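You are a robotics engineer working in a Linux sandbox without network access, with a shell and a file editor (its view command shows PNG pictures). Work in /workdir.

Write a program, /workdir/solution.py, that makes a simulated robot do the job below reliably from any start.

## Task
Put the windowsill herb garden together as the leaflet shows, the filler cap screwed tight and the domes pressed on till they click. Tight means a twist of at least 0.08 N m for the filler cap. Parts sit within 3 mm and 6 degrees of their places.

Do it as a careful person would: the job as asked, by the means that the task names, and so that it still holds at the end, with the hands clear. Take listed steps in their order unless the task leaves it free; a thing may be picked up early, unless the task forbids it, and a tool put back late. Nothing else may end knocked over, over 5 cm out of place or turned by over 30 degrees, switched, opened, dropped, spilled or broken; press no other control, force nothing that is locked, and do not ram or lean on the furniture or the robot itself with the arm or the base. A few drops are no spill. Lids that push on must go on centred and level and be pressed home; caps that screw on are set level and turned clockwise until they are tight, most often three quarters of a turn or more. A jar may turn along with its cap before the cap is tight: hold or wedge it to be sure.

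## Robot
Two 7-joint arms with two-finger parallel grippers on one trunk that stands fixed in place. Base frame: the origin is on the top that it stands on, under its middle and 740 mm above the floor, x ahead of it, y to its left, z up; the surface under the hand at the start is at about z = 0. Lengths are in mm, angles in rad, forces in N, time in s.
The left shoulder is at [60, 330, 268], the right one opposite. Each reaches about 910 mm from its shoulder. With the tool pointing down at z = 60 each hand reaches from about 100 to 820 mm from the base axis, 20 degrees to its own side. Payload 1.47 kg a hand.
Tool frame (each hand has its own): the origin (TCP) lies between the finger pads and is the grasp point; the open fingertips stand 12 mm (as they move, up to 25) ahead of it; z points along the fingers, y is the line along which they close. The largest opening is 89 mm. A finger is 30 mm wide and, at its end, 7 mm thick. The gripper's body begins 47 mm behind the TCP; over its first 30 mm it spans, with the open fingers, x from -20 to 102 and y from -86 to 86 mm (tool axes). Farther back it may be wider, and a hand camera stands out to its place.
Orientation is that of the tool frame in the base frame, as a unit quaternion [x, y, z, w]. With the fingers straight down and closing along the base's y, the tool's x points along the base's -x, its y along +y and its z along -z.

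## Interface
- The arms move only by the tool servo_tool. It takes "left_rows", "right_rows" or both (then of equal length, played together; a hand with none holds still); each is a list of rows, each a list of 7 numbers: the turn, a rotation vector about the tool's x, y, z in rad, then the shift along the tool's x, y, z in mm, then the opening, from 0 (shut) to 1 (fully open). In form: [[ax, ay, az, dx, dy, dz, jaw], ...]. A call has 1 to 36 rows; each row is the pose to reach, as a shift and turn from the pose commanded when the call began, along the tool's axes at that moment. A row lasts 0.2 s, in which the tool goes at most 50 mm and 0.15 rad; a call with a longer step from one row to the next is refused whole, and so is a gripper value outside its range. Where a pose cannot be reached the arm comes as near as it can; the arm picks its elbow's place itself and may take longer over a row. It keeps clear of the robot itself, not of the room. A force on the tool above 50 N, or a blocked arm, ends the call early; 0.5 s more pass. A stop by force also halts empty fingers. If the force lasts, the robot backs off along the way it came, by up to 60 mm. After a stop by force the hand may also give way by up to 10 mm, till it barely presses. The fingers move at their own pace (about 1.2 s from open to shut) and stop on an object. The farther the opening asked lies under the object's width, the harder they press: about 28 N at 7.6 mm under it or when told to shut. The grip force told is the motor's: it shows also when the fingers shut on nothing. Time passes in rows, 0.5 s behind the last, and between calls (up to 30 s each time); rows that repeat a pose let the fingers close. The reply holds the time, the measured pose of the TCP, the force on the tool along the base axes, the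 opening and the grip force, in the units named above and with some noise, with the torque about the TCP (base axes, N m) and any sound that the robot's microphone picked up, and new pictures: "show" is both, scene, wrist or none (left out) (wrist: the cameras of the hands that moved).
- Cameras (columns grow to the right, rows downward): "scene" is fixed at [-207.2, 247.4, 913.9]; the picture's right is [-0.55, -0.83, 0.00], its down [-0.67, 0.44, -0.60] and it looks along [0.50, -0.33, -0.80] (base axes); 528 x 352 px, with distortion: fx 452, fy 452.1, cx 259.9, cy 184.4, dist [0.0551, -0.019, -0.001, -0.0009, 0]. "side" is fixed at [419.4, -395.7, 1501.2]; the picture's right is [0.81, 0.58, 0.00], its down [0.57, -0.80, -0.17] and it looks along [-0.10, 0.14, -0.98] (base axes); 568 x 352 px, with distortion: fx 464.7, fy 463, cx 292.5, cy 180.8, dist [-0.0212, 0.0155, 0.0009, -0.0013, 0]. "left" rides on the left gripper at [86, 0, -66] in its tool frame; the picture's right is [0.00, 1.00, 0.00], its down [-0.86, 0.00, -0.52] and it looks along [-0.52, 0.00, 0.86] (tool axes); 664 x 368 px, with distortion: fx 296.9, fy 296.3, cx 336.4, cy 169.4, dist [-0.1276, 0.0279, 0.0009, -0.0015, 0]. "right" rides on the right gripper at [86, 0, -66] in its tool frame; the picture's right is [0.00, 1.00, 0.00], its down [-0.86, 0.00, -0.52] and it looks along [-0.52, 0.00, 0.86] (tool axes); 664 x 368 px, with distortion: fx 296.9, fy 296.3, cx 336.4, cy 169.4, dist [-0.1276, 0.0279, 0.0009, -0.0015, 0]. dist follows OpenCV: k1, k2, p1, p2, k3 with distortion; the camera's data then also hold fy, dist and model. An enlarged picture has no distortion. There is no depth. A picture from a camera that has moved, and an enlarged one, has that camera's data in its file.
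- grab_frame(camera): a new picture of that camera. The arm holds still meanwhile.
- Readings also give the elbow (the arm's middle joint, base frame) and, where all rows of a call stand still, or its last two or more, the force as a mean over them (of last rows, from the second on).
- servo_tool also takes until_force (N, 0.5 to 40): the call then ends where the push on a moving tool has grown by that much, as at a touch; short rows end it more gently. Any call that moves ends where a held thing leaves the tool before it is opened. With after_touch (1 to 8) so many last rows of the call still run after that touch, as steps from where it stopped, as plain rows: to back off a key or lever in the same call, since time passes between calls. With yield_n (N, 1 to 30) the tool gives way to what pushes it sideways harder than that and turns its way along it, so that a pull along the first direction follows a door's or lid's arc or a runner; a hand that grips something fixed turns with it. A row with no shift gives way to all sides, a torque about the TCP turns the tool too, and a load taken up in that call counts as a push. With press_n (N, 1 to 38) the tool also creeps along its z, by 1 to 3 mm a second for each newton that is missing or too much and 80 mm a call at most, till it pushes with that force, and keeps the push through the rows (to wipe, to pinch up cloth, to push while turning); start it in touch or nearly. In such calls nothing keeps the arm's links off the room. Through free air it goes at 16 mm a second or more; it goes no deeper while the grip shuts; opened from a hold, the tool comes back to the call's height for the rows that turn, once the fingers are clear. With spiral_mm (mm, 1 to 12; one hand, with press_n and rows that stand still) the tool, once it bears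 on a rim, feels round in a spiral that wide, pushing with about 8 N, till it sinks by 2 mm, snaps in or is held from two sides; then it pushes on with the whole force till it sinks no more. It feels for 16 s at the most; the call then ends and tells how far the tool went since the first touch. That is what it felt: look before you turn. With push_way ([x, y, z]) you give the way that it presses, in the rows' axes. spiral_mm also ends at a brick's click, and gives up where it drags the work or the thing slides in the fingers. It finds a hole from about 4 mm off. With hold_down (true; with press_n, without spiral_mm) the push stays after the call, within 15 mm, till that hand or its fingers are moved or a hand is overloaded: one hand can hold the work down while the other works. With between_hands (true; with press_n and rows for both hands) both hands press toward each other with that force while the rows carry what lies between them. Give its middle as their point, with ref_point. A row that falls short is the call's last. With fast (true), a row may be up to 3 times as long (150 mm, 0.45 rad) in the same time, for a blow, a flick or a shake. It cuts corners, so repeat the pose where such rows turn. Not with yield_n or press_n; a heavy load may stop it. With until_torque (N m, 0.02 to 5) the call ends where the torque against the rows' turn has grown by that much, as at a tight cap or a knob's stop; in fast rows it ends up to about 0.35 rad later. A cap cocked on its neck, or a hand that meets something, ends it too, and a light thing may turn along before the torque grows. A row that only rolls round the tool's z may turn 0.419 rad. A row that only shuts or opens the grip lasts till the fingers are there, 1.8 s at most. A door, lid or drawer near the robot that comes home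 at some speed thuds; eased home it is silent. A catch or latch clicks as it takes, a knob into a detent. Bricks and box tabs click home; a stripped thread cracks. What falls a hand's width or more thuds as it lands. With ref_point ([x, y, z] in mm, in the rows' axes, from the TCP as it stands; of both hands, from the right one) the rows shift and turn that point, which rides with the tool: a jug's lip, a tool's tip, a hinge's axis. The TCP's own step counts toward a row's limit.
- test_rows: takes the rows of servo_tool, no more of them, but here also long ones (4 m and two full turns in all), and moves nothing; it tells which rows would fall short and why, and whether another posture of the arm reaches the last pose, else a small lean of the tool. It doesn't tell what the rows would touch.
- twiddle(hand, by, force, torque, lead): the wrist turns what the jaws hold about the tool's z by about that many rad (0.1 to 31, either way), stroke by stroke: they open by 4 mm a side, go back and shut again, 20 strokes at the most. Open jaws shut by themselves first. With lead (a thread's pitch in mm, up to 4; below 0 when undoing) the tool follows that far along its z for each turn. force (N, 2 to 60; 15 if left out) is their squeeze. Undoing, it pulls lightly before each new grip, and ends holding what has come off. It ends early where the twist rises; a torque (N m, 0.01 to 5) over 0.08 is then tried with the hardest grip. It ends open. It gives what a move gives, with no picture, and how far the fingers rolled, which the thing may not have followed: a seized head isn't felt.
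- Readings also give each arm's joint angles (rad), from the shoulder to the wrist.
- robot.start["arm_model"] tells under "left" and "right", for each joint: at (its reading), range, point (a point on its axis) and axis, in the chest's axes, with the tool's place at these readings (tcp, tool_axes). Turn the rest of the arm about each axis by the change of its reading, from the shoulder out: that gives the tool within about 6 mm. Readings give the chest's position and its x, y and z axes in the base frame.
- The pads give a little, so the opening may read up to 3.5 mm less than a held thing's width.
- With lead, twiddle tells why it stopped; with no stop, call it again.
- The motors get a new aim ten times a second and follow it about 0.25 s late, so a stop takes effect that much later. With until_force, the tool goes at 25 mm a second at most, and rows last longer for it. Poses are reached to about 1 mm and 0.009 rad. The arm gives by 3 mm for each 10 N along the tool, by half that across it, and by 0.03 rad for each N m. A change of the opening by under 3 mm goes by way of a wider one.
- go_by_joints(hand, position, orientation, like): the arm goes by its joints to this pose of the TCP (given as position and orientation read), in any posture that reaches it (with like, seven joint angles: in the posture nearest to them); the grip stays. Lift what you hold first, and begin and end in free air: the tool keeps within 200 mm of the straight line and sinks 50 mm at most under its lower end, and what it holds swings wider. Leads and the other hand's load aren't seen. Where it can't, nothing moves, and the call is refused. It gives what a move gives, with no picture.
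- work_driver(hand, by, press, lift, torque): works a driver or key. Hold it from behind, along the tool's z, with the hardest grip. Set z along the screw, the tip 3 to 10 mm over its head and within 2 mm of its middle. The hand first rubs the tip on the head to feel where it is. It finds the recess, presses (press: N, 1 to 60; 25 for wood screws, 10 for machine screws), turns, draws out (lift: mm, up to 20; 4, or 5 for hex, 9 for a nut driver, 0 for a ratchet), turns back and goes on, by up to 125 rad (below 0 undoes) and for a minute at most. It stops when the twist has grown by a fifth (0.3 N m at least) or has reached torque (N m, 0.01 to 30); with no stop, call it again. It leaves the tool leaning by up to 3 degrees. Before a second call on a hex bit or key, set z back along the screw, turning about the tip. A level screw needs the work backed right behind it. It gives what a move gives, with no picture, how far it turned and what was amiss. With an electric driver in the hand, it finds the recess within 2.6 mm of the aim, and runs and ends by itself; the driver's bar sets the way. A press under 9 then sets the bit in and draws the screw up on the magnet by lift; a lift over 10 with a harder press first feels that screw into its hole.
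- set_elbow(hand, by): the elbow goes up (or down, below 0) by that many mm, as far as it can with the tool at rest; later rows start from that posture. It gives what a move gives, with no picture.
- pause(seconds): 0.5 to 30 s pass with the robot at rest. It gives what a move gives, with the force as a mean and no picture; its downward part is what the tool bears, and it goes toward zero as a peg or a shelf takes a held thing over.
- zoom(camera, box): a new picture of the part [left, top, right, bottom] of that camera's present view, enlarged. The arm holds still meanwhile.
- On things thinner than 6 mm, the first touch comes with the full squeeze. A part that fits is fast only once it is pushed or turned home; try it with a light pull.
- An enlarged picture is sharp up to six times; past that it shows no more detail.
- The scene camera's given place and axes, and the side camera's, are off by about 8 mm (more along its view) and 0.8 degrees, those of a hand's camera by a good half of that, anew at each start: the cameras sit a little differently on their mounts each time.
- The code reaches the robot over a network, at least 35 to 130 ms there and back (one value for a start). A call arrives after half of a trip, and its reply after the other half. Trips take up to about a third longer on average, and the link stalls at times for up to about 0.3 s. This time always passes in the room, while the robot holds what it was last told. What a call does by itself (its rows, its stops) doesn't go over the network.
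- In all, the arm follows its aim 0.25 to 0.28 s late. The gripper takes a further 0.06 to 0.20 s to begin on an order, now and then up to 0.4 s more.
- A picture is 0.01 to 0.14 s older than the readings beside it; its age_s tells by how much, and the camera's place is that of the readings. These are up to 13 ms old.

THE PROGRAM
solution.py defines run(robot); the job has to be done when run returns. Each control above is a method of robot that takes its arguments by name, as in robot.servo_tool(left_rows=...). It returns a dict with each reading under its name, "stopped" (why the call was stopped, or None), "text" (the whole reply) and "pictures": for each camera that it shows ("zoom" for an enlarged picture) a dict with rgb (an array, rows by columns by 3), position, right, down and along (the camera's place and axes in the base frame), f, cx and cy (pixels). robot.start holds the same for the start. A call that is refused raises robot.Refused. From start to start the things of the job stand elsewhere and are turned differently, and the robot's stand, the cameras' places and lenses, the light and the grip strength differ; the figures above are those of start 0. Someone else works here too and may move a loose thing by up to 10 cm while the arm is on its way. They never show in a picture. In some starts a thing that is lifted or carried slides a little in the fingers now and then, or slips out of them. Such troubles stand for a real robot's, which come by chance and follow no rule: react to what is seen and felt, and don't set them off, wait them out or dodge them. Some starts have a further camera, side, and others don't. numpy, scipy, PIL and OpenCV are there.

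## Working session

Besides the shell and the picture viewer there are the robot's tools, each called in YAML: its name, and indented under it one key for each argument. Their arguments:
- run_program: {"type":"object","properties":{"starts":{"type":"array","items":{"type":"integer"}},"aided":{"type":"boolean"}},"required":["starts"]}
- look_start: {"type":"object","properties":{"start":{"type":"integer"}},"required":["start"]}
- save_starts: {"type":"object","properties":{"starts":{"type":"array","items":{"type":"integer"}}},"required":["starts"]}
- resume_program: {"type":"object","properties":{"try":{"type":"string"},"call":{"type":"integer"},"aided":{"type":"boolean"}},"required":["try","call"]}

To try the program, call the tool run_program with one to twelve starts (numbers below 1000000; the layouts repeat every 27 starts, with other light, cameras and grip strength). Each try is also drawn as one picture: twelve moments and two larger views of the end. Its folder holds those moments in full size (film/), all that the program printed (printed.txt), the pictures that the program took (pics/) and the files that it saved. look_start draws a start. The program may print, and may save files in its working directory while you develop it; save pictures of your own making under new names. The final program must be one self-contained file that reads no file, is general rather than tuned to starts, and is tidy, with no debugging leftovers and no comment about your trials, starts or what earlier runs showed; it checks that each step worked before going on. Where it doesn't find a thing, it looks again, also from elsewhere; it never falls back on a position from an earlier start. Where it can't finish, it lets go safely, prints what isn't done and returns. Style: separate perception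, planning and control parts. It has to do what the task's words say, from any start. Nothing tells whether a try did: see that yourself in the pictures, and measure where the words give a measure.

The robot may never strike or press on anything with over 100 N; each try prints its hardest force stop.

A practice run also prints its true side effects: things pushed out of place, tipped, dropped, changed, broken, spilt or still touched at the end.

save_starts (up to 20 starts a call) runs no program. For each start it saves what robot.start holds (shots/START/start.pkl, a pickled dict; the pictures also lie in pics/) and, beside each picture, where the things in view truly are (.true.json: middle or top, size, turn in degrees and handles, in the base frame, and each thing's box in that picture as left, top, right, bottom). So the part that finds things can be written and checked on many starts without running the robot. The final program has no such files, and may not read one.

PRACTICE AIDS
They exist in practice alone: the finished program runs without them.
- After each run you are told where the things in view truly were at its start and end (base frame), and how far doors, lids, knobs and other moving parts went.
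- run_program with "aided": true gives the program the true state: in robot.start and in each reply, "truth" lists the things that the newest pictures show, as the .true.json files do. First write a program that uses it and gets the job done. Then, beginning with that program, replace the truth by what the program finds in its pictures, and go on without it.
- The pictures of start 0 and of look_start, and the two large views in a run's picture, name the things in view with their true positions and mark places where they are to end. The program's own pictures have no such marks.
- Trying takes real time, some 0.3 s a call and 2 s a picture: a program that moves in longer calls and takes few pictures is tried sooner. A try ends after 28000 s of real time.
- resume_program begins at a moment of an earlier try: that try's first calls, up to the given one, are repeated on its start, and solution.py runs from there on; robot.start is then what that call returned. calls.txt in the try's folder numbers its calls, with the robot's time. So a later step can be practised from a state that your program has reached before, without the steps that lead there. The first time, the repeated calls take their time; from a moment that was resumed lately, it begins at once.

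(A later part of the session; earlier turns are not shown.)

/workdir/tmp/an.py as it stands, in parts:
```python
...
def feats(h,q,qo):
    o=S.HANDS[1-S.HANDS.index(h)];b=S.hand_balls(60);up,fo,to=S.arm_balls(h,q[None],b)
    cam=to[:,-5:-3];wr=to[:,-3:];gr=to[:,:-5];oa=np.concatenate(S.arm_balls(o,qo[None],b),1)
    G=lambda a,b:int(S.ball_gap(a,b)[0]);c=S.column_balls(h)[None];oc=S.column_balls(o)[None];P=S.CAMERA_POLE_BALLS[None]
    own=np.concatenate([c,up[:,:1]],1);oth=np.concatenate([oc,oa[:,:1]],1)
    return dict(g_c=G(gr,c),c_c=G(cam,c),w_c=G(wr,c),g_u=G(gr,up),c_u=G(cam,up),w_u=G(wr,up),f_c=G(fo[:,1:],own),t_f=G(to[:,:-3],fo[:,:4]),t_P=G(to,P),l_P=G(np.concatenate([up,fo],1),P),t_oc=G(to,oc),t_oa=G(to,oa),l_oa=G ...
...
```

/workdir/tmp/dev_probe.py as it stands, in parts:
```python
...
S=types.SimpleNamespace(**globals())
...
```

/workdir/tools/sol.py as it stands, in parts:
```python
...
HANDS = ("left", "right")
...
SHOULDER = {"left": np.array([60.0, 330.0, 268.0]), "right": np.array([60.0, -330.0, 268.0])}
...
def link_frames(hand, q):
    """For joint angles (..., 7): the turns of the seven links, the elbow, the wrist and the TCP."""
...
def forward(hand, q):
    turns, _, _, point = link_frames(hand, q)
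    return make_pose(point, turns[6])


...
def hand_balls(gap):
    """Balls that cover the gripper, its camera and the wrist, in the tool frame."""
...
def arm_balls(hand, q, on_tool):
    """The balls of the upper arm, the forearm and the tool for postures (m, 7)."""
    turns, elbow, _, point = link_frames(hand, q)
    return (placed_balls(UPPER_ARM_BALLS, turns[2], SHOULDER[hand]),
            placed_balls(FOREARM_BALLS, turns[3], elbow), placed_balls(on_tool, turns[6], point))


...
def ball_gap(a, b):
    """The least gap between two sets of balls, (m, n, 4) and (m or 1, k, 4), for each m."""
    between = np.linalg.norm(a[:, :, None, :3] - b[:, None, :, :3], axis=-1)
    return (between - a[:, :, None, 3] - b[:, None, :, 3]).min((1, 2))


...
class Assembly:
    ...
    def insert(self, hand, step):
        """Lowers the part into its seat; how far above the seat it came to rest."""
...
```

```bash
cd /workdir && cat src/h_job.py tmp/dev_aided.py
```

```text
# ======================================================================================
# Control: the job
# ======================================================================================

class Assembly:
    """Works through the leaflet's steps and checks each of them."""

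    def __init__(self, robot):
        self.robot = robot
        self.room = Room()
        self.eyes = Eyes(self.room)
        self.hands = {name: Hand(robot, name, self.room) for name in HANDS}

    @property
    def tank(self):
        return self.room.of_kind(TANK)[0]

    # Getting about

    def park(self, hand):
        rest = rest_posture(hand.name)
        if np.abs(self.room.joints[hand.name] - rest).max() > 0.3 and not hand.travel(rest):
            raise Setback(f"the {hand.name} arm can't get out of the way")

    def go(self, hand, posture):
        self.park(self.hands[HANDS[1 - HANDS.index(hand.name)]])
        arrived = hand.travel(posture)
        self.check_hold(hand)
        if not arrived:
            raise Setback(f"the {hand.name} arm finds no way")

    def look_from(self, hand, poses):
        """A picture from the best of these poses; None if none of them can be reached."""
        options = stances(self.room.at_rest(), hand.name, poses, hand.balls(), least_gap=15)
        if not options:
            return None
        now = self.room.joints[hand.name]
        self.go(hand, min(options, key=lambda stance: stance.cost + 0.5 * np.abs(stance.joints - now).max()).joints)
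        return hand.look()

    def survey(self):
        pictures = []
        for hand in self.hands.values():
            hand.set_opening(OPEN_HAND)
            pictures += [self.look_from(hand, [pose]) for pose in survey_poses(hand.name)]
        self.eyes.take_stock([picture for picture in pictures if picture])

    # Taking a part

    def check_hold(self, hand):
        if hand.load and abs(hand.gap - hand.load.kind.grip.width) > 6:
            name, hand.load = hand.load.kind.name, None
            raise Setback(f"the {name} isn't in the fingers")

    def pick(self, hand, thing, stance):
        kind = thing.kind
        grip, planned = inverse(thing.pose) @ stance.pose, thing.pose
        hand.set_opening(kind.grip.opening)
        self.go(hand, stance.hover)
        above = kind.height - grip[2, 3] + fingertip(kind.grip.opening) + 12
        for _ in range(2):
            self.eyes.locate(thing, hand.look())
            if distance(thing.pose, planned) > 10:
                raise Setback(f"the {kind.name} has been moved")
            hand.settle(backed(thing.pose @ grip, above), within=0.8)
        goal = thing.pose @ grip
        hand.move(goal, step=5, until_force=5)
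        if hand.stopped:
            raise Setback(f"the fingers met something on their way to the {kind.name}")
        hand.settle(goal, until_force=5)
        hand.set_opening(SHUT_HAND)
        hand.load, hand.in_tool = thing, inverse(hand.pose) @ thing.pose
        hand.in_tool[1, 3] -= apply(hand.in_tool, kind.grip.point)[1]
        self.check_hold(hand)
        hand.move(backed(hand.pose, 35), step=12)
        self.check_hold(hand)
        hand.move(backed(goal, HOVER))
        self.check_hold(hand)

    # Putting it in

    def aim(self, hand, seat):
        """Looks at the garden and at the part in the fingers; the tool pose that seats the part."""
        picture = hand.look()
        self.eyes.locate_garden(picture, hand.load)
        hand.in_tool = self.eyes.held(hand.load, hand.in_tool, picture)
        return nearest_like(hand.load.kind, self.tank.pose @ seat, hand.in_tool, hand.pose)

    def let_go(self, hand):
        thing, hand.load = hand.load, None
        thing.pose = hand.pose @ hand.in_tool
        hand.set_opening(thing.kind.grip.opening if thing.kind is DECK else thing.kind.grip.width + RELEASE)

    def withdraw(self, hand):
        hand.move(backed(hand.pose, 30), step=12)
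        hand.move(backed(hand.pose, HOVER - 30))

    def insert(self, hand, step):
        """Lowers the part into its seat; how far above the seat it came to rest."""
        goal = self.aim(hand, step.seat)
        hand.move(raised(goal, step.depth + 18))
        self.check_hold(hand)
        goal = self.aim(hand, step.seat)
        hand.settle(raised(goal, step.depth + 4), within=0.3)
        self.check_hold(hand)
        hand.move(raised(goal, -3), step=2, until_force=3)
        return goal

    def put_in(self, hand, step):
        kind, thing = step.kind, hand.load
        goal = self.insert(hand, step)

        def short():
            return hand.pose[2, 3] - goal[2, 3]

        if short() > (8 if kind is CAP else 4):
            hand.play([np.zeros(6)] * 4, press_n=8, spiral_mm=3)
        if kind is DOME:
            hand.play([np.zeros(6)] * 8, press_n=10)
        if short() > (8 if kind is CAP else 4):
            raise Setback(f"the {kind.name} doesn't go in")
        if kind is CAP:
            self.screw_tight(hand)
        self.let_go(hand)
        self.withdraw(hand)
        thing.seat = step.seat
        self.eyes.check_seated(thing, hand.look())

    def screw_tight(self, hand):
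        under = [hand.load, self.tank, *self.room.of_kind(DECK)]
        back, on = free_roll(self.room, hand.name, hand_balls(CAP.grip.width + 20), under)
        back, turned = max(back, on - 1.9), 0.0
        self.robot.note("window", back, on)
        stroke, start = on, hand.pose
        while turned < 16:
            hand.read(self.robot.twiddle(hand=hand.name, by=float(stroke), force=20, torque=0.15, lead=3))
            hand.opening = hand.gap
            self.robot.note("roll now", twist_of(inverse(start) @ hand.pose)[2])
            turned += stroke
            if "rose" in hand.text:
                return
            goal = start @ twist_pose([0, 0, back, 0, 0, start[2, 3] - hand.pose[2, 3]])
            hand.move(goal)
            hand.settle(goal)
            stroke = on - back
        raise Setback("the filler cap doesn't get tight")

    def set_down(self, hand, spot):
        goal = nearest_like(hand.load.kind, spot, hand.in_tool, hand.pose)
        hand.move(raised(goal, 12))
        self.check_hold(hand)
        hand.move(raised(goal, -4), step=2, until_force=3)
        thing = hand.load
        self.let_go(hand)
        self.withdraw(hand)
        thing.pose = flat_pose(*thing.pose[:2, 3], 0, yaw_of(thing.pose))

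    def do(self, step):
        """Carries out one step, if need be by way of a free spot."""
        final = False
        while not final:
            carry, final = plan_step(self.room, step)
            hand = self.hands[carry.pick.hand]
            self.pick(hand, carry.thing, carry.pick)
            self.go(hand, carry.put.hover)
            if final:
                self.put_in(hand, step)
            else:
                self.set_down(hand, carry.goal)

    def run(self):
        for hand in self.hands.values():
            hand.move(make_pose(np.clip(hand.pose[:3, 3], [-1e3, -1e3, 340], [430, 1e3, 1e3]), hand.pose[:3, :3]))
        self.survey()
        for step in STEPS:
            self.do(step)
        for hand in self.hands.values():
            self.park(hand)
import sys,time,os,traceback;sys.path.insert(0,'/workdir/tools')
from rec import Rec
import truth as TR, types
S=types.SimpleNamespace(**globals())
START=int(os.getcwd().split('start')[-1])
class Eyes:
    def __init__(s,room): s.room=room
    def seen(s,kind): return [(TR.thing_of(S,t),t) for t in R.last.get('truth',[]) if TR.kinds(S).get(t['name'].split()[-1]) is kind]
    def take_stock(s,pics):
        r=TR.true_room(S,START%27);s.room.things=r.things;s.room.set_heights(r.heights);s.room.wall=r.wall
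    def locate(s,thing,pic):
        others=[t for t in s.room.of_kind(thing.kind) if t is not thing]
        c=[(x,t) for x,t in s.seen(thing.kind) if all(distance(x.pose,o.pose)>15 for o in others)]
        if not c: R.note('NOT SEEN',thing.kind.name);return
        x,t=min(c,key=lambda x:distance(x[0].pose,thing.pose));d=distance(x.pose,thing.pose)
        if d>3 or t['tilt']>3: print('MOVED',thing.kind.name,round(d),t['centre'],'tilt',t['tilt'],'call',R.n)
        if t['tilt']>20: raise RuntimeError('lying')
        thing.pose=x.pose if thing.kind.turns else flat_pose(*x.pose[:3,3],yaw_of(thing.pose))
    def locate_garden(s,pic,load=None):
        tank=s.room.of_kind(TANK)[0]
        for x,t in s.seen(TANK):
            if distance(x.pose,tank.pose)>3: print('MOVED tank',round(distance(x.pose,tank.pose)),'call',R.n)
            tank.pose=x.pose
        for t in s.room.things:
            if t.seat is not None: t.pose=tank.pose@t.seat
    def held(s,thing,in_tool,pic):
        h=A.hands[pic.hand];k=thing.kind;P=h.pose@in_tool
        mid=apply(P,[0,29.3 if k is BAR else 0,k.height/2]);c=s.seen(k)
        if not c: R.note('HELD NOT SEEN');return in_tool
        x,t=min(c,key=lambda x:np.linalg.norm(x[1]['centre']-mid));d=h.pose[:3,:3].T@(t['centre']-mid)
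        R.note('   held',k.name,d.round(1),'tilt',t['tilt'])
        if np.linalg.norm(d)>2.5 or t['tilt']>2:
            print('SLID',k.name,d.round(1),'tilt',t['tilt'],'call',R.n)
            if t['tilt']<=2: in_tool=make_pose(d*[1,0,1])@in_tool
        return in_tool
    def check_seated(s,thing,pic):
        s.locate_garden(pic);c=s.seen(thing.kind)
        if not c: return
        x,t=min(c,key=lambda x:distance(x[0].pose,thing.pose));d=(inverse(thing.pose)@x.pose)[:3,3]
        R.note('   seated',thing.kind.name,d.round(1),'tilt',t['tilt'])
        if np.linalg.norm(d)>2.5 and thing.kind is not BAR or t['tilt']>4: print('BADSEAT',thing.kind.name,d.round(1),t['tilt'],'call',R.n)
def labelled(name):
    fn=getattr(Assembly,name)
    def f(self,*a):
        old=R.label;k=next((x.kind.name for x in a if hasattr(x,'kind')),'');R.label=name+' '+k;R.note('==',R.label)
        try: return fn(self,*a)
        finally: R.label=old
    setattr(Assembly,name,f)
for n in('survey','pick','put_in','set_down'): labelled(n)
_do=Assembly.do
def do(self,step):
    for i in range(3):
        try: return _do(self,step)
        except Setback as e:
            print('SETBACK',e,'call',R.n,'t',R.last.get('time'));R.note('SETBACK',e)
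            for h in self.hands.values():
                if h.load: raise
                if h.pose[2,3]<200:
                    h.set_opening(max(h.opening,60));h.move(backed(h.pose,80));R.label='after setback';h.look()
                    for t in R.last.get('truth',[]):
                        if t['tilt']>5: print('  tilted',t['name'],t['centre'],t['tilt'],t['foot_top_z'])
    raise Setback('gave up')
Assembly.do=do
def run(robot):
    global R,A
    R=Rec(robot);A=Assembly(R)
    try: A.run();print('done')
    except Exception as e: print('END',traceback.format_exc()[-300:])
```

```bash
cd /workdir && cat tools/rec.py tools/truth.py build.py; cat tmp/an3.py; grep -n -A14 "window" runs/009_start1/trace.txt | cut -c1-260 | head -50
```

```text
import pickle,time,os,glob,numpy as np,cv2
class Rec:
    """wraps the robot, logs all replies"""
    def __init__(s,robot):
        s._r=robot;s.Refused=robot.Refused;s.start=robot.start;s.label='';s.f=open('log.pkl','wb');s.last=robot.start;s.n=0
        s.txt=open('trace.txt','w');s._log('start',{},robot.start)
    def note(s,*a): print(*a,file=s.txt,flush=True)
    def _log(s,name,kw,r):
        d={k:v for k,v in r.items() if k not in('pictures','arm_model')}
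        d['pictures']={c:{**p,'rgb':cv2.imencode('.png',p['rgb'])[1]} for c,p in (r.get('pictures') or {}).items() if c in('left','right','zoom')}
        pickle.dump(dict(n=s.n,call=name,kw=kw,label=s.label,reply=d),s.f);s.f.flush()
        h=kw.get('hand') or kw.get('camera') or ('left' if 'left_rows' in kw else 'right')
        ex=[l[:150] for l in r.get('text','').split('\n') if l and not l.startswith(('left_','right_','chest','time','stops so')) and 'joints allow' not in l]
        o={k:v for k,v in kw.items() if k not in('hand','camera','left_rows','right_rows','show','position','orientation','like')}
        rows=kw.get(h+'_rows')
        if name=='grab_frame': s.note(s.n,'pic',h,s.label)
        elif h+'_position' in r: s.note(s.n,name[:5],h[0],r.get('time'),r[h+'_position'],'F',r[h+'_force'],'T',r[h+'_torque'],'gap',r[h+'_finger_gap'],('rows%d %s'%(len(rows),np.round(rows[-1],2).tolist())) if rows else 'dq%.2f'%abs(np.array(kw['like'])-r[h+'_joint angles']).max() if 'like' in kw else '',o or '',ex or '')
    def __getattr__(s,name):
        fn=getattr(s._r,name)
        def call(**kw):
            try: r=fn(**kw)
            except s.Refused as e:
                s.note('REFUSED',name,str(e)[:200],np.round(kw.get('position',0)),np.round(kw.get('like',0),2));raise
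            s.n+=1;s.last=r;s._log(name,kw,r);return r
        return call
def load(d):
    L=[];f=open(d+'/log.pkl','rb')
    while True:
        try: e=pickle.load(f)
        except EOFError: return L
        L.append(e)
def pic(e,h=None):
    P=e['reply']['pictures'];h=h or next(iter(P));p=dict(P[h]);p['rgb']=cv2.imdecode(p['rgb'],1);return h,p
import numpy as np
def kinds(S): return {'tank':S.TANK,'holder':S.HOLDER,'deck':S.DECK,'cap':S.CAP,'gauge':S.GAUGE,'basket':S.BASKET,'plug':S.PLUG,'dome':S.DOME,'post':S.POST,'bar':S.BAR}
def thing_of(S,t):
    n=t['name'].split()[-1];k=kinds(S).get(n)
    if k is None: return None
    a=np.radians(t['yaw']);c=np.array(t['centre'][:2],float);ly=np.array([-np.sin(a),np.cos(a)])
    if n=='tank': c-=14*ly
    if n=='bar': c-=29.3*ly
    if n=='holder': a+=np.pi/2
    return S.Thing(k,S.flat_pose(*c,t['foot_top_z'][0],a))
def true_room(S,s):
    from map import things
    T=things(s);room=S.Room();room.things=[x for x in(thing_of(S,t) for t in T) if x]
    if not room.of_kind(S.HOLDER):
        g,p=room.of_kind(S.GAUGE)[0].pose,room.of_kind(S.POST)[0].pose;d=p[:2,3]-g[:2,3]
        room.things.append(S.Thing(S.HOLDER,S.flat_pose(*(g[:2,3]+d/2),0,np.arctan2(d[1],d[0]))))
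    d=room.of_kind(S.DECK)[0].pose[:2,3]
    lf=[t['centre'] for t in T if 'leaflet' in t['name']];lf=lf[0] if lf else [d[0]+170,d[1]]
    C=S.cell_centres();H=np.zeros(S.MAP_SHAPE)
    m=(abs(C[...,1]-lf[1])<213)&(abs(C[...,0]-lf[0])<99);H[m]=np.minimum(270,(C[...,0][m]-lf[0]+99)*2.7+5)
    ymax=max(t.pose[1,3] for t in room.things);H[(C[...,1]>ymax+85)&(C[...,0]>150)]=150;H[(C[...,1]>ymax+150)&(C[...,0]>lf[0]-100)]=270
    room.set_heights(H);room.wall=max(480,max(t.pose[0,3] for t in room.things))+90
    room.joints={h:S.rest_posture(h) for h in S.HANDS}
    return room
import glob,sys
parts=sorted(glob.glob('/workdir/src/[a-z]_*.py'))
s=''.join(open(p).read() for p in parts)
open('/workdir/tools/sol.py','w').write(s)
if len(sys.argv)>1 and sys.argv[1]!='final': s+='\n\n'+open(sys.argv[1]).read()
if len(sys.argv)>1: open('/workdir/solution.py','w').write(s)
print(len(s.split('\n')),'lines')
import sys;sys.path.insert(0,'tmp')
from an import *
b=S.hand_balls(60);rows=[]
for d in D:
    if d['kind']!='j' or (not d['ok'] and abs(d['q']-d['q0']).max()>.2): continue
    h=d['hand'];o=S.HANDS[1-S.HANDS.index(h)];f=feats(h,d['q'],d['other'])
    if f['t_P']<35 and not d['ok']: continue
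    up,fo,to=S.arm_balls(h,d['q'][None],b)
    for who,q,B in((h,d['q'],to[0]),(o,d['other'],np.vstack([to[0],fo[0]]))):
        if (who==o)!=(f['t_oa']<70): continue
        T=S.link_frames(who,q)[0];m=np.array([1,-1 if who=='left' else 1,1])
        rows.append((who==o,d['ok'],who,[(B[:,:3]-S.SHOULDER[who])@T[k] for k in(0,1)],B[:,3],m))
for other in(False,True):
  R=[r for r in rows if r[0]==other];ok=np.array([r[1] for r in R]);res=[]
  for mirror in(0,1):
    for k in(0,1):
      for y in range(-90,91,15):
        for z in range(-60,181,30):
          for x in(-30,0,30):
            g=np.array([(np.linalg.norm(r[3][k]*(r[5] if mirror else 1)-[x,y,z],axis=1)-r[4]).min() for r in R])
            th=np.percentile(g[~ok],90);res.append((int((g[ok]<th).sum()),mirror,k,x,y,z,int(th)))
  print('other' if other else 'own',(~ok).sum(),ok.sum(),sorted(res)[:6])
87:window -0.3999999999999999 1.5
88-76 twidd l 100.1 [319.2, 267.4, 91.9] F [-0.1, 0.1, 0.3] T [0.02, 0.0, 0.0] gap 57.4  {'by': 1.5, 'force': 20, 'torque': 0.15, 'lead': 3} ['fingers rolled: 1.501', 'strokes: 2']
89-roll now 1.5016065877088145
90-77 servo l 103.7 [318.9, 267.1, 91.6] F [-0.1, -1.1, -0.4] T [0.0, -0.02, -0.05] gap 57.4 rows15 [-0.0, -0.0, -1.9, -0.13, 0.29, 0.0, 0.64]  
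91-78 servo l 104.6 [318.9, 267.1, 91.5] F [0.3, 0.1, -0.5] T [0.0, -0.02, 0.03] gap 57.4 rows2 [0.0, -0.0, 0.01, -0.09, 0.18, -0.3, 0.64]  
92-79 servo l 105.6 [319.6, 267.0, 92.7] F [-0.4, -0.5, 0.6] T [0.03, -0.02, 0.01] gap 57.4 rows2 [-0.0, -0.0, -0.0, -0.09, 0.18, -0.4, 0.64]  
93-80 servo l 106.6 [318.8, 266.9, 91.6] F [0.7, -0.7, 0.7] T [0.01, -0.03, 0.02] gap 57.4 rows2 [0.0, 0.0, 0.0, 0.31, -0.41, 0.8, 0.64]  
94-81 servo l 107.6 [319.9, 267.1, 91.8] F [-0.8, 0.2, 0.6] T [0.01, -0.03, -0.01] gap 57.4 rows2 [0.0, 0.0, 0.0, 0.04, 0.36, -0.3, 0.64]  
95-82 twidd l 115.4 [318.5, 267.9, 90.9] F [0.3, 0.0, -0.2] T [0.01, 0.0, -0.02] gap 57.4  {'by': 1.9, 'force': 20, 'torque': 0.15, 'lead': 3} ['fingers rolled: 1.902', 'strokes: 2']
96-roll now 1.4976074754036481
97-83 servo l 119.0 [319.9, 267.0, 90.3] F [-1.0, -0.5, -0.4] T [0.02, -0.01, -0.02] gap 57.4 rows15 [-0.01, -0.0, -1.9, 0.5, 0.87, -0.0, 0.64]  
98-84 servo l 120.0 [319.1, 267.1, 91.8] F [-0.5, 0.2, -0.4] T [-0.03, 0.03, -0.02] gap 57.4 rows2 [-0.0, 0.0, -0.0, 0.43, -0.68, -0.6, 0.64]  
99-85 servo l 121.0 [318.7, 267.4, 90.6] F [0.1, 0.0, -0.2] T [0.0, 0.01, -0.02] gap 57.4 rows2 [-0.0, 0.0, -0.0, -0.0, 0.0, 0.9, 0.64]  
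100-86 servo l 122.0 [319.3, 266.5, 90.7] F [0.0, 0.1, -0.9] T [-0.02, -0.02, -0.02] gap 57.4 rows2 [-0.0, 0.0, 0.01, -0.45, 0.23, -0.3, 0.64]  
101-87 servo l 122.9 [318.8, 266.6, 92.1] F [-0.1, -0.4, 0.1] T [0.01, 0.02, 0.0] gap 57.4 rows2 [-0.0, 0.0, -0.0, 0.62, 0.08, -0.2, 0.64]  
```

```bash
cd /workdir && cat tmp/dev_probe.py tmp/an.py; ls runs/009_start1; ls runs/009_start1/film
```

```text
import sys,time,os,traceback,pickle;sys.path.insert(0,'/workdir/tools')
from rec import Rec
import truth as TR, types
S=types.SimpleNamespace(**globals())
START=int(os.getcwd().split('start')[-1])
def run(robot):
    R=Rec(robot);room=TR.true_room(S,START%27);hands={h:Hand(R,h,room) for h in HANDS};rng=np.random.default_rng(START)
    for hand in hands.values():
        hand.move(make_pose(np.clip(hand.pose[:3, 3], [-1e3, -1e3, 340], [430, 1e3, 1e3]), hand.pose[:3, :3]))
    for h in HANDS: hands[h].travel(rest_posture(h))
    name=HANDS[START%2];h=hands[name];h.set_opening(60);D=[];side=1 if name=='left' else -1;other=HANDS[1-START%2]
    def go(q):
        pose=forward(name,q);q0=room.joints[name].copy()
        try:
            h.read(R.go_by_joints(hand=name,position=pose[:3,3].tolist(),like=q.tolist(),orientation=Rotation.from_matrix(pose[:3,:3]).as_quat().tolist()));ok=True
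        except R.Refused: ok=False
        D.append(dict(hand=name,q0=q0,q=q,got=room.joints[name].copy(),ok=ok,other=room.joints[other],kind='j'));return ok
    t0=time.time()
    while time.time()-t0<420:
        c=[SHOULDER[name],SHOULDER[name],SHOULDER[other],np.zeros(3)][rng.integers(4)];a=rng.uniform(-1.8,1.8);r=rng.uniform(110,230)
        pose=tool_pose([c[0]+r*np.cos(a),c[1]+r*np.sin(a),rng.uniform(110,260)],rng.uniform(-3.2,3.2))
        st=stances(room,name,[pose],h.balls(),least_gap=5)
        if not st or room.gap_to_things(placed_balls(h.balls(),pose[None,:3,:3],pose[:3,3]))[0]<25: continue
        way=route(room,name,st[0].joints,h.balls())
        if way is None: continue
        for q in short_legs(name,room.joints[name],way):
            if go(q): continue
            line=joint_line(room.joints[name],q,.15)[1:];stuck=False
            i=len(line)-2
            while i>=0 and not go(line[i]): i-=1
            if i<0 and go(line[0]): i=0
            for p in line[i+1:]:
                if not go(p): stuck=True;break
            if stuck:
                back=h.pose;goal=forward(name,p)
                if np.abs(p-room.joints[name]).max()<.3:
                    for p2 in line[i+1:][:3]:
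                        h.move(forward(name,p2));e=h.error(forward(name,p2))
                        D.append(dict(hand=name,q=p2,got=room.joints[name].copy(),ok=e<5,err=e,other=room.joints[other],kind='s',text=[l for l in h.text.split('\n') if 'reach' in l or 'stopped' in l]))
                    h.move(back)
                break
        pickle.dump(D,open('probe.pkl','wb'))
    print(len(D),sum(not d['ok'] for d in D))
import sys,pickle,glob;sys.path.insert(0,'tools')
import sol as S,numpy as np
np.set_printoptions(precision=2,suppress=True,linewidth=220)
D=[d for f in sorted(glob.glob('runs/010*/probe.pkl')) for d in pickle.load(open(f,'rb'))]
def feats(h,q,qo):
    o=S.HANDS[1-S.HANDS.index(h)];b=S.hand_balls(60);up,fo,to=S.arm_balls(h,q[None],b)
    cam=to[:,-5:-3];wr=to[:,-3:];gr=to[:,:-5];oa=np.concatenate(S.arm_balls(o,qo[None],b),1)
    G=lambda a,b:int(S.ball_gap(a,b)[0]);c=S.column_balls(h)[None];oc=S.column_balls(o)[None];P=S.CAMERA_POLE_BALLS[None]
    own=np.concatenate([c,up[:,:1]],1);oth=np.concatenate([oc,oa[:,:1]],1)
    return dict(g_c=G(gr,c),c_c=G(cam,c),w_c=G(wr,c),g_u=G(gr,up),c_u=G(cam,up),w_u=G(wr,up),f_c=G(fo[:,1:],own),t_f=G(to[:,:-3],fo[:,:4]),t_P=G(to,P),l_P=G(np.concatenate([up,fo],1),P),t_oc=G(to,oc),t_oa=G(to,oa),l_oa=G(np.concatenate([up,fo],1),oa))
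if __name__=='__main__':
  F=[feats(d['hand'],d['q'],d['other']) for d in D];K=list(F[0]);X=np.array([[f[k] for k in K] for f in F])
  ok=np.array([d['ok'] for d in D]);j=np.array([d['kind']=='j' for d in D])
  print(K);print('min ok  ',X[ok&j].min(0));print('min servo ok',X[ok&~j].min(0) if (ok&~j).any() else '')
  for d,x in zip(D,X):
    if d['kind']=='j' and not d['ok'] and abs(d['q']-d['q0']).max()<.2: print('J',S.forward(d['hand'],d['q'])[:3,3].round(),d['q'],{k:int(v) for k,v in zip(K,x) if v<60})
    if d['kind']=='s': print('S',d['ok'],round(d['err']),{k:int(v) for k,v in zip(K,x) if v<60},str(d['text'])[:100])
  print('long refused',sum(d['kind']=='j' and not d['ok'] and abs(d['q']-d['q0']).max()>=.2 for d in D))
  print('deviation',np.percentile([abs(d['q']-d['got']).max() for d in D if d['ok'] and d['kind']=='j'],[50,90,99,100]))
calls.txt
film
film.png
log.pkl
pics
printed.txt
solution.py
trace.txt
00_0s.png
01_25s.png
02_42s.png
03_65s.png
04_88s.png
05_115s.png
06_143s.png
07_189s.png
08_236s.png
09_297s.png
10_347s.png
11_413s.png
```

```bash
cd /workdir && sed -n 103,150p runs/009_start1/trace.txt | cut -c1-230 | grep -v "rows2 "; echo; sed -n 1,60p runs/009_start1/trace.txt | cut -c1-200 | tail -38
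```

```text
roll now 1.4996171406078196
89 servo l 134.3 [319.4, 267.0, 90.9] F [-0.8, -0.6, 0.2] T [0.01, 0.0, 0.02] gap 57.4 rows15 [0.0, -0.0, -1.9, 0.23, 0.64, 0.0, 0.64]  
91 twidd l 143.2 [318.4, 267.3, 90.0] F [-0.8, -0.7, -0.6] T [0.0, 0.0, -0.03] gap 57.4  {'by': 1.9, 'force': 20, 'torque': 0.15, 'lead': 3} ['fingers rolled: 1.902', 'strokes: 2']
roll now 1.4956202052990266
92 servo l 146.8 [319.1, 266.7, 89.7] F [0.4, -0.4, -0.3] T [-0.01, 0.01, 0.02] gap 57.4 rows15 [0.01, 0.0, -1.9, 0.67, 0.3, 0.0, 0.64]  
97 twidd l 158.6 [318.1, 266.9, 88.9] F [-0.3, 0.0, -0.4] T [-0.03, 0.03, 0.01] gap 57.4  {'by': 1.9, 'force': 20, 'torque': 0.15, 'lead': 3} ['fingers rolled: 1.902', 'strokes: 2']
roll now 1.497615817526257
98 servo l 162.2 [319.8, 267.4, 88.9] F [0.5, 0.0, -0.5] T [0.02, -0.03, 0.0] gap 57.4 rows15 [-0.0, -0.01, -1.9, 1.02, -0.06, 0.0, 0.64]  
103 twidd l 179.4 [319.8, 266.5, 88.8] F [0.6, -0.1, -0.4] T [0.0, -0.03, 0.0] gap 57.4  {'by': 1.9, 'force': 20, 'torque': 0.15, 'lead': 3} ['fingers rolled: 0.192', 'strokes: 2', 'stopped: the twist at the wrist rose to the torq
roll now -0.053825179202803664
104 servo l 180.4 [319.8, 266.5, 88.7] F [-0.9, 0.1, 0.2] T [0.01, 0.03, 0.01] gap 49.2 rows1 [0.0, 0.0, 0.0, 0.0, 0.0, 0.0, 0.56]  
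105 servo l 181.8 [319.6, 266.7, 118.8] F [0.0, 1.1, 0.9] T [-0.05, -0.01, -0.02] gap 49.2 rows4 [0.0, 0.0, 0.0, 0.0, 0.0, -30.0, 0.56]  
106 servo l 183.0 [319.4, 267.9, 199.0] F [-0.4, 0.3, 0.1] T [-0.04, 0.01, -0.01] gap 49.2 rows3 [0.0, 0.0, 0.0, 0.0, 0.0, -80.0, 0.56]  
107 pic left put_in filler cap
   seated filler cap [ 0.4 -1.1  0. ] tilt 0
== pick water gauge
108 servo l 184.8 [319.5, 267.9, 198.9] F [-0.7, 0.6, -0.5] T [-0.03, 0.01, 0.01] gap 38.4 rows1 [0.0, 0.0, 0.0, 0.0, 0.0, 0.0, 0.43]  
109 go_by l 187.2 [223.5, -109.1, 199.3] F [-0.2, 1.5, 0.3] T [-0.02, 0.0, 0.01] gap 38.4 dq0.15  
110 pic left pick water gauge
111 servo l 188.5 [224.8, -108.7, 121.8] F [0.1, 0.1, 0.5] T [-0.02, 0.0, -0.03] gap 38.4 rows3 [-0.0, 0.01, 0.0, 0.96, 0.16, 77.21, 0.43]  
115 pic left pick water gauge
119 servo l 196.7 [224.1, -109.3, 89.2] F [0.1, 0.6, 0.1] T [0.02, -0.01, 0.0] gap 38.4 rows8 [-0.01, -0.0, 0.0, 0.13, 0.62, 32.5, 0.43] {'until_force': 5} 
124 servo l 202.0 [224.3, -108.9, 89.2] F [0.7, -0.4, 0.4] T [0.0, 0.01, -0.02] gap 18.0 rows1 [0.0, 0.0, 0.0, 0.0, 0.0, 0.0, 0.0]  
125 servo l 203.4 [223.5, -108.7, 124.6] F [0.6, -1.2, -0.2] T [0.04, -0.03, 0.03] gap 18.0 rows4 [0.0, 0.0, 0.0, 0.0, 0.0, -35.0, 0.0]  
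126 servo l 204.6 [224.2, -109.0, 198.3] F [0.2, 0.1, 0.1] T [0.06, 0.0, -0.02] gap 18.0 rows3 [0.0, -0.0, -0.0, 0.75, 0.39, -74.4, 0.0]  
127 go_by l 207.0 [322.6, 213.9, 207.6] F [0.4, -0.8, 0.0] T [0.03, 0.0, 0.01] gap 18.0 dq0.01  
== put_in water gauge
128 pic left put_in water gauge
   held water gauge [-0.6  0.4 -0.1] tilt 1

21 go_by r 28.4 [380.2, -106.6, 367.5] F [-0.5, 0.4, 0.0] T [0.0, 0.04, 0.03] gap 89.0 dq0.01  
22 pic right survey 
23 go_by r 30.8 [370.8, -329.5, 367.9] F [0.1, -0.5, 0.4] T [-0.02, -0.01, -0.01] gap 89.0 dq0.01  
24 pic right survey 
25 go_by r 32.6 [329.0, -599.4, 367.7] F [-0.2, 0.2, -0.5] T [-0.01, 0.01, 0.0] gap 89.0 dq0.01  
26 pic right survey 
27 go_by r 34.5 [50.5, -605.0, 367.5] F [0.3, 0.0, 1.0] T [0.0, -0.01, -0.03] gap 89.0 dq0.01  
28 pic right survey 
== pick deck
29 servo l 36.2 [120.2, 620.2, 378.2] F [-0.4, 0.1, 0.0] T [-0.03, 0.02, -0.01] gap 54.9 rows1 [0.0, 0.0, 0.0, 0.0, 0.0, 0.0, 0.62]  
30 go_by r 37.6 [120.3, -620.0, 378.6] F [-0.2, 0.7, -0.5] T [0.0, -0.01, -0.01] gap 89.0 dq0.04  
31 go_by l 40.0 [418.8, 493.4, 267.6] F [-0.4, -0.9, 0.6] T [0.02, -0.01, 0.01] gap 54.9 dq0.01  
32 go_by l 42.5 [449.2, 118.4, 136.0] F [0.5, -0.5, -0.3] T [0.01, -0.03, 0.02] gap 54.9 dq0.18  
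33 pic left pick deck
34 servo l 43.9 [450.7, 119.8, 53.5] F [0.2, -0.6, 0.1] T [0.03, 0.01, 0.01] gap 54.9 rows4 [0.0, 0.0, -0.0, -0.38, 0.43, 82.21, 0.62]  
35 servo l 44.9 [449.7, 118.7, 53.6] F [-0.7, 0.2, 0.2] T [0.01, 0.02, -0.03] gap 54.9 rows2 [0.0, 0.0, 0.0, 0.98, -0.78, -0.3, 0.62]  
36 pic left pick deck
37 servo l 47.0 [449.0, 118.7, 25.7] F [-0.2, 0.6, -0.3] T [0.0, -0.03, 0.03] gap 54.9 rows7 [0.0, 0.0, 0.0, 0.01, 0.24, 28.1, 0.62] {'until_force': 5} 
38 servo l 48.0 [450.0, 118.9, 25.3] F [-0.5, -0.1, 0.3] T [-0.01, -0.02, -0.01] gap 54.9 rows2 [-0.01, -0.0, 0.0, -0.74, 0.29, 0.2, 0.62] {'until_force': 5} 
39 servo l 49.0 [449.9, 118.9, 25.3] F [-0.7, 0.1, -0.2] T [0.02, -0.03, 0.01] gap 54.9 rows2 [0.0, -0.01, 0.0, 0.26, 0.1, -0.2, 0.62] {'until_force': 5} 
40 servo l 50.6 [449.4, 118.9, 25.4] F [-0.4, -0.5, -0.2] T [-0.02, 0.0, -0.01] gap 19.2 rows1 [0.0, 0.0, 0.0, 0.0, 0.0, 0.0, 0.0]  
41 servo l 52.0 [449.0, 118.9, 60.5] F [0.7, 0.5, -2.5] T [0.03, -0.01, -0.01] gap 19.2 rows4 [0.0, 0.0, 0.0, 0.0, -0.0, -35.0, 0.0]  
42 servo l 53.1 [449.8, 120.2, 135.6] F [0.8, 0.7, -1.7] T [0.04, -0.04, -0.01] gap 19.2 rows3 [0.0, 0.0, 0.0, -0.89, 0.23, -75.0, 0.0]  
43 go_by l 56.2 [368.0, 239.3, 332.8] F [0.7, 0.3, -2.1] T [0.04, 0.02, -0.02] gap 19.2 dq0.01  
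44 go_by l 59.1 [325.4, 137.6, 186.9] F [0.0, 0.2, -0.8] T [-0.02, 0.03, 0.01] gap 19.2 dq0.03  
== put_in deck
45 pic left put_in deck
   held deck [ 0.6  0.5 -0.6] tilt 0
46 servo l 60.6 [326.5, 138.2, 103.0] F [-1.1, 0.8, -1.3] T [-0.06, -0.02, -0.02] gap 19.2 rows4 [0.0, -0.0, -0.0, 0.56, -0.47, 83.5, 0.0]  
47 pic left put_in deck
   held deck [ 0.6  0.2 -0.4] tilt 0
48 servo l 61.7 [325.9, 138.2, 89.5] F [-0.2, 0.0, -2.2] T [0.0, 0.04, -0.03] gap 19.2 rows2 [0.0, 0.0, -0.0, -0.36, 0.38, 13.6, 0.0]  
49 servo l 62.7 [326.6, 137.1, 90.3] F [0.0, -0.1, -2.2] T [-0.08, -0.03, -0.04] gap 19.2 rows2 [-0.01, -0.0, -0.0, 0.18, 0.44, 0.1, 0.0]  
50 servo l 63.7 [326.0, 137.5, 89.2] F [0.2, 0.8, -1.6] T [-0.06, 0.02, 0.02] gap 19.2 rows2 [-0.01, -0.0, 0.01, -0.45, -0.69, 0.91, 0.0]  
51 servo l 64.7 [326.2, 138.6, 89.8] F [0.1, -0.1, -1.8] T [-0.02, 0.02, 0.03] gap 19.2 rows2 [0.0, 0.0, -0.0, 0.12, -0.26, -0.2, 0.0]  
52 servo l 66.8 [325.2, 137.8, 77.6] F [0.0, -0.6, -0.2] T [-0.05, -0.01, 0.01] gap 19.2 rows9 [0.01, 0.0, -0.0, -0.07, 0.73, 15.41, 0.0] {'until_force': 3} ["stopped in row 8 (left hand): the force o
53 servo l 68.2 [325.1, 137.9, 77.5] F [0.4, -0.3, -0.2] T [-0.01, -0.01, -0.02] gap 54.8 rows1 [0.0, 0.0, 0.0, 0.0, 0.0, 0.0, 0.62]  
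54 servo l 69.6 [325.3, 138.0, 107.7] F [0.6, 0.2, 0.7] T [0.01, -0.01, -0.03] gap 54.8 rows4 [0.0, 0.0, 0.0, 0.0, 0.0, -30.0, 0.62]  
```

View /workdir/runs/009_start1/film.png

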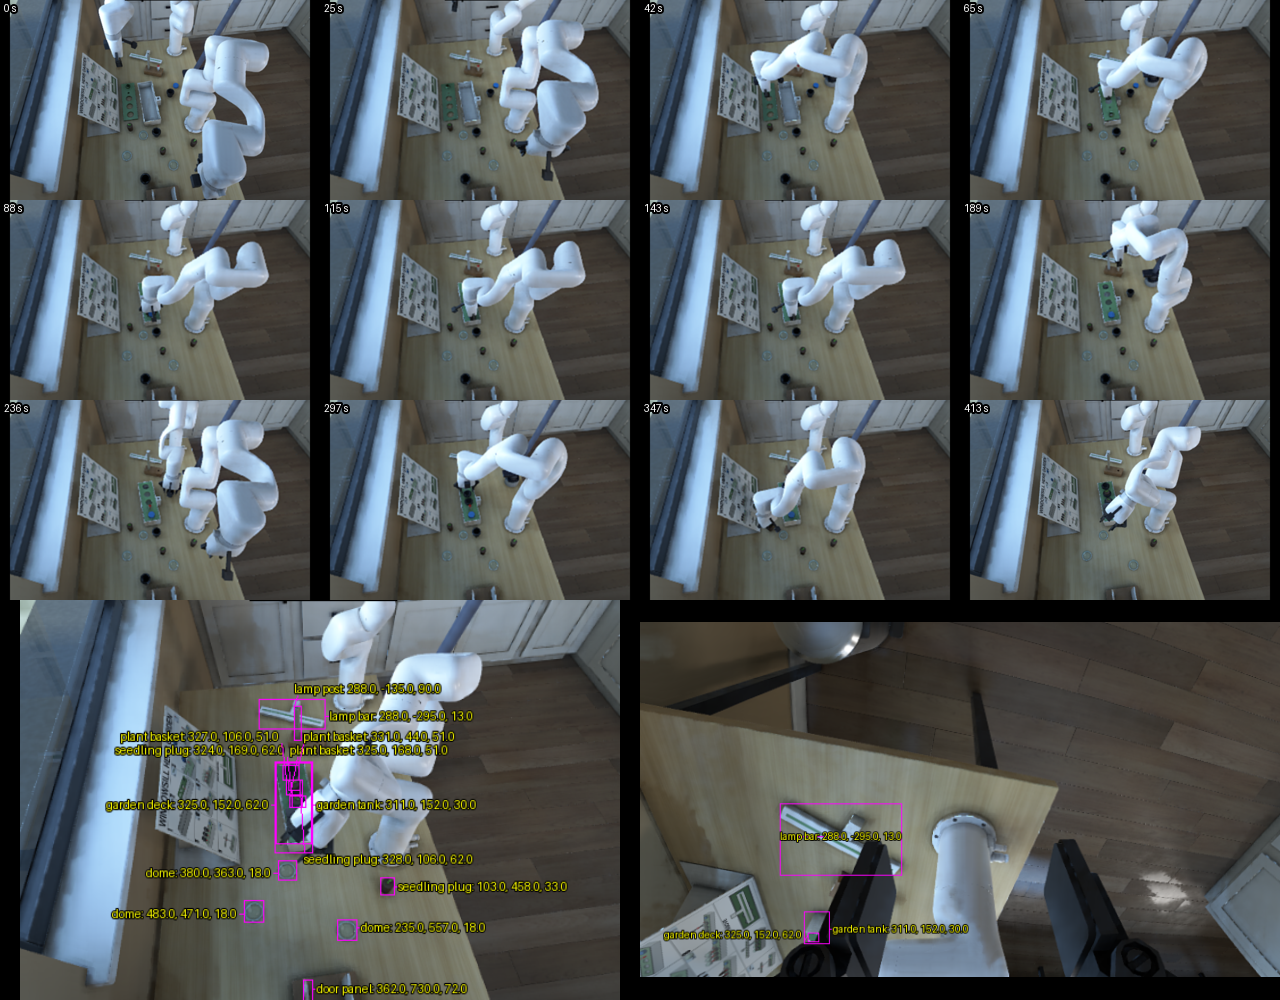

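```bash
cd /workdir && cat > tmp/an4.py <<'E'
import sys;sys.path.insert(0,'tmp')
from an import *
b=S.hand_balls(60);rows=[]
for d in D:
    if d['kind']!='j' or (not d['ok'] and abs(d['q']-d['q0']).max()>.2): continue
    h=d['hand'];o=S.HANDS[1-S.HANDS.index(h)];f=feats(h,d['q'],d['other'])
    up,fo,to=S.arm_balls(h,d['q'][None],b)
    def bul(who,q,k,p):
        T=S.link_frames(who,q)[0];m=np.array([1,-1 if who=='left' else 1,1])
        return np.r_[S.SHOULDER[who]+T[k]@(m*p[:3]),p[3]][None,None]
    g_o=S.ball_gap(np.concatenate([to,fo,up],1),bul(o,d['other'],0,np.array([0,30,90,98.])))[0]
    g_s=[S.ball_gap(to,bul(h,d['q'],k,np.array(p,float)))[0] for k,p in((0,[15,68,135,55]),(1,[0,80,135,50]),(1,[0,70,60,55]))]
    rows.append([d['ok'],g_o,*g_s,f['t_P'],f['l_P'],min(f['g_c'],f['c_c'],f['w_c']),min(f['g_u'],f['c_u'],f['w_u']),f['t_f'],f['f_c'],S.forward(h,d['q'])[2,3],*d['q']])
R=np.array(rows);ok=R[:,0]>0;print(ok.sum(),(~ok).sum())
rem=~ok&(R[:,1]>5);print('not other',rem.sum(),'ok excluded',(ok&(R[:,1]<5)).sum())
np.set_printoptions(precision=1)
seen=[]
for r in R[rem]:
    if any(abs(r[12:]-s[12:]).max()<.25 for s in seen): continue
    seen.append(r);print(r[1:12].round().astype(int),r[12:])
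for c in(2,3,4): print(c,np.percentile(R[ok,c],[0,1,5,10]))
E
python3 tmp/an4.py
```

```text
604 34
not other 18 ok excluded 6
[305 -29  72  33  55 139  50  23  44  74 150] [ 0.5 -0.8  0.6  2.8 -2.5 -0.9  1.2]
[286 405 402 463  31  33 556 211  76 315 883] [ 1.7  0.2  0.1  1.1 -0.5 -0.2  0.8]
[189   6 165  89 385  21  26  -8  61  40 216] [-1.6 -1.5  0.2  2.9  0.2  1.7  0.5]
[288   6  75  20  69 151  55  28  30 125 199] [ 0.2 -0.7  0.7  2.6 -2.7 -1.2  1.3]
[348 -16  73  28 147 172  48  21  41  82 143] [ 0.  -0.7  0.6  2.8 -2.7 -1.   2. ]
[375  35 167  91 360  78  10 -15  58  24 196] [-0.6 -1.4  0.   3.   0.   1.6  1.3]
[348 -70  71  24  61 151  40   6  46  44 170] [ 0.8 -1.   0.4  2.9 -2.4 -0.9  0.1]
[420  -8  69  32 206 133  60  30  45  84 132] [-0.5 -0.6  0.7  2.8 -2.7 -0.9  2.2]
[311 -33  76  14 366 152  45   8  34  82 182] [-1.8 -0.9  0.5  2.8 -2.6 -1.1  1.2]
[286  -1  60  27  96  28   6   5  42  85 125] [ 0.9 -0.7  0.9  2.8 -2.5 -1.  -1. ]
[313   3  69  36 117 159  79  45  44  96 135] [ 0.  -0.6  0.8  2.7 -2.6 -0.9  2.3]
[345 -19  72  22 327 135  39  12  40  80 145] [-1.5 -0.7  0.7  2.8 -2.7 -1.   1.7]
[323 -32  38  11 147 171  80  32   5 176 321] [ 0.  -0.9  0.5  2.4 -2.8 -1.6  1.8]
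[291 -21  71  23 114 125  26   3  42  76 140] [ 0.6 -0.7  0.6  2.8 -2.7 -1.  -1.6]
2 [-79.4 -15.5  18.1  31. ]
3 [ 55.9  66.7  81.1 157.4]
4 [15.7 27.7 52.9 95.6]
```

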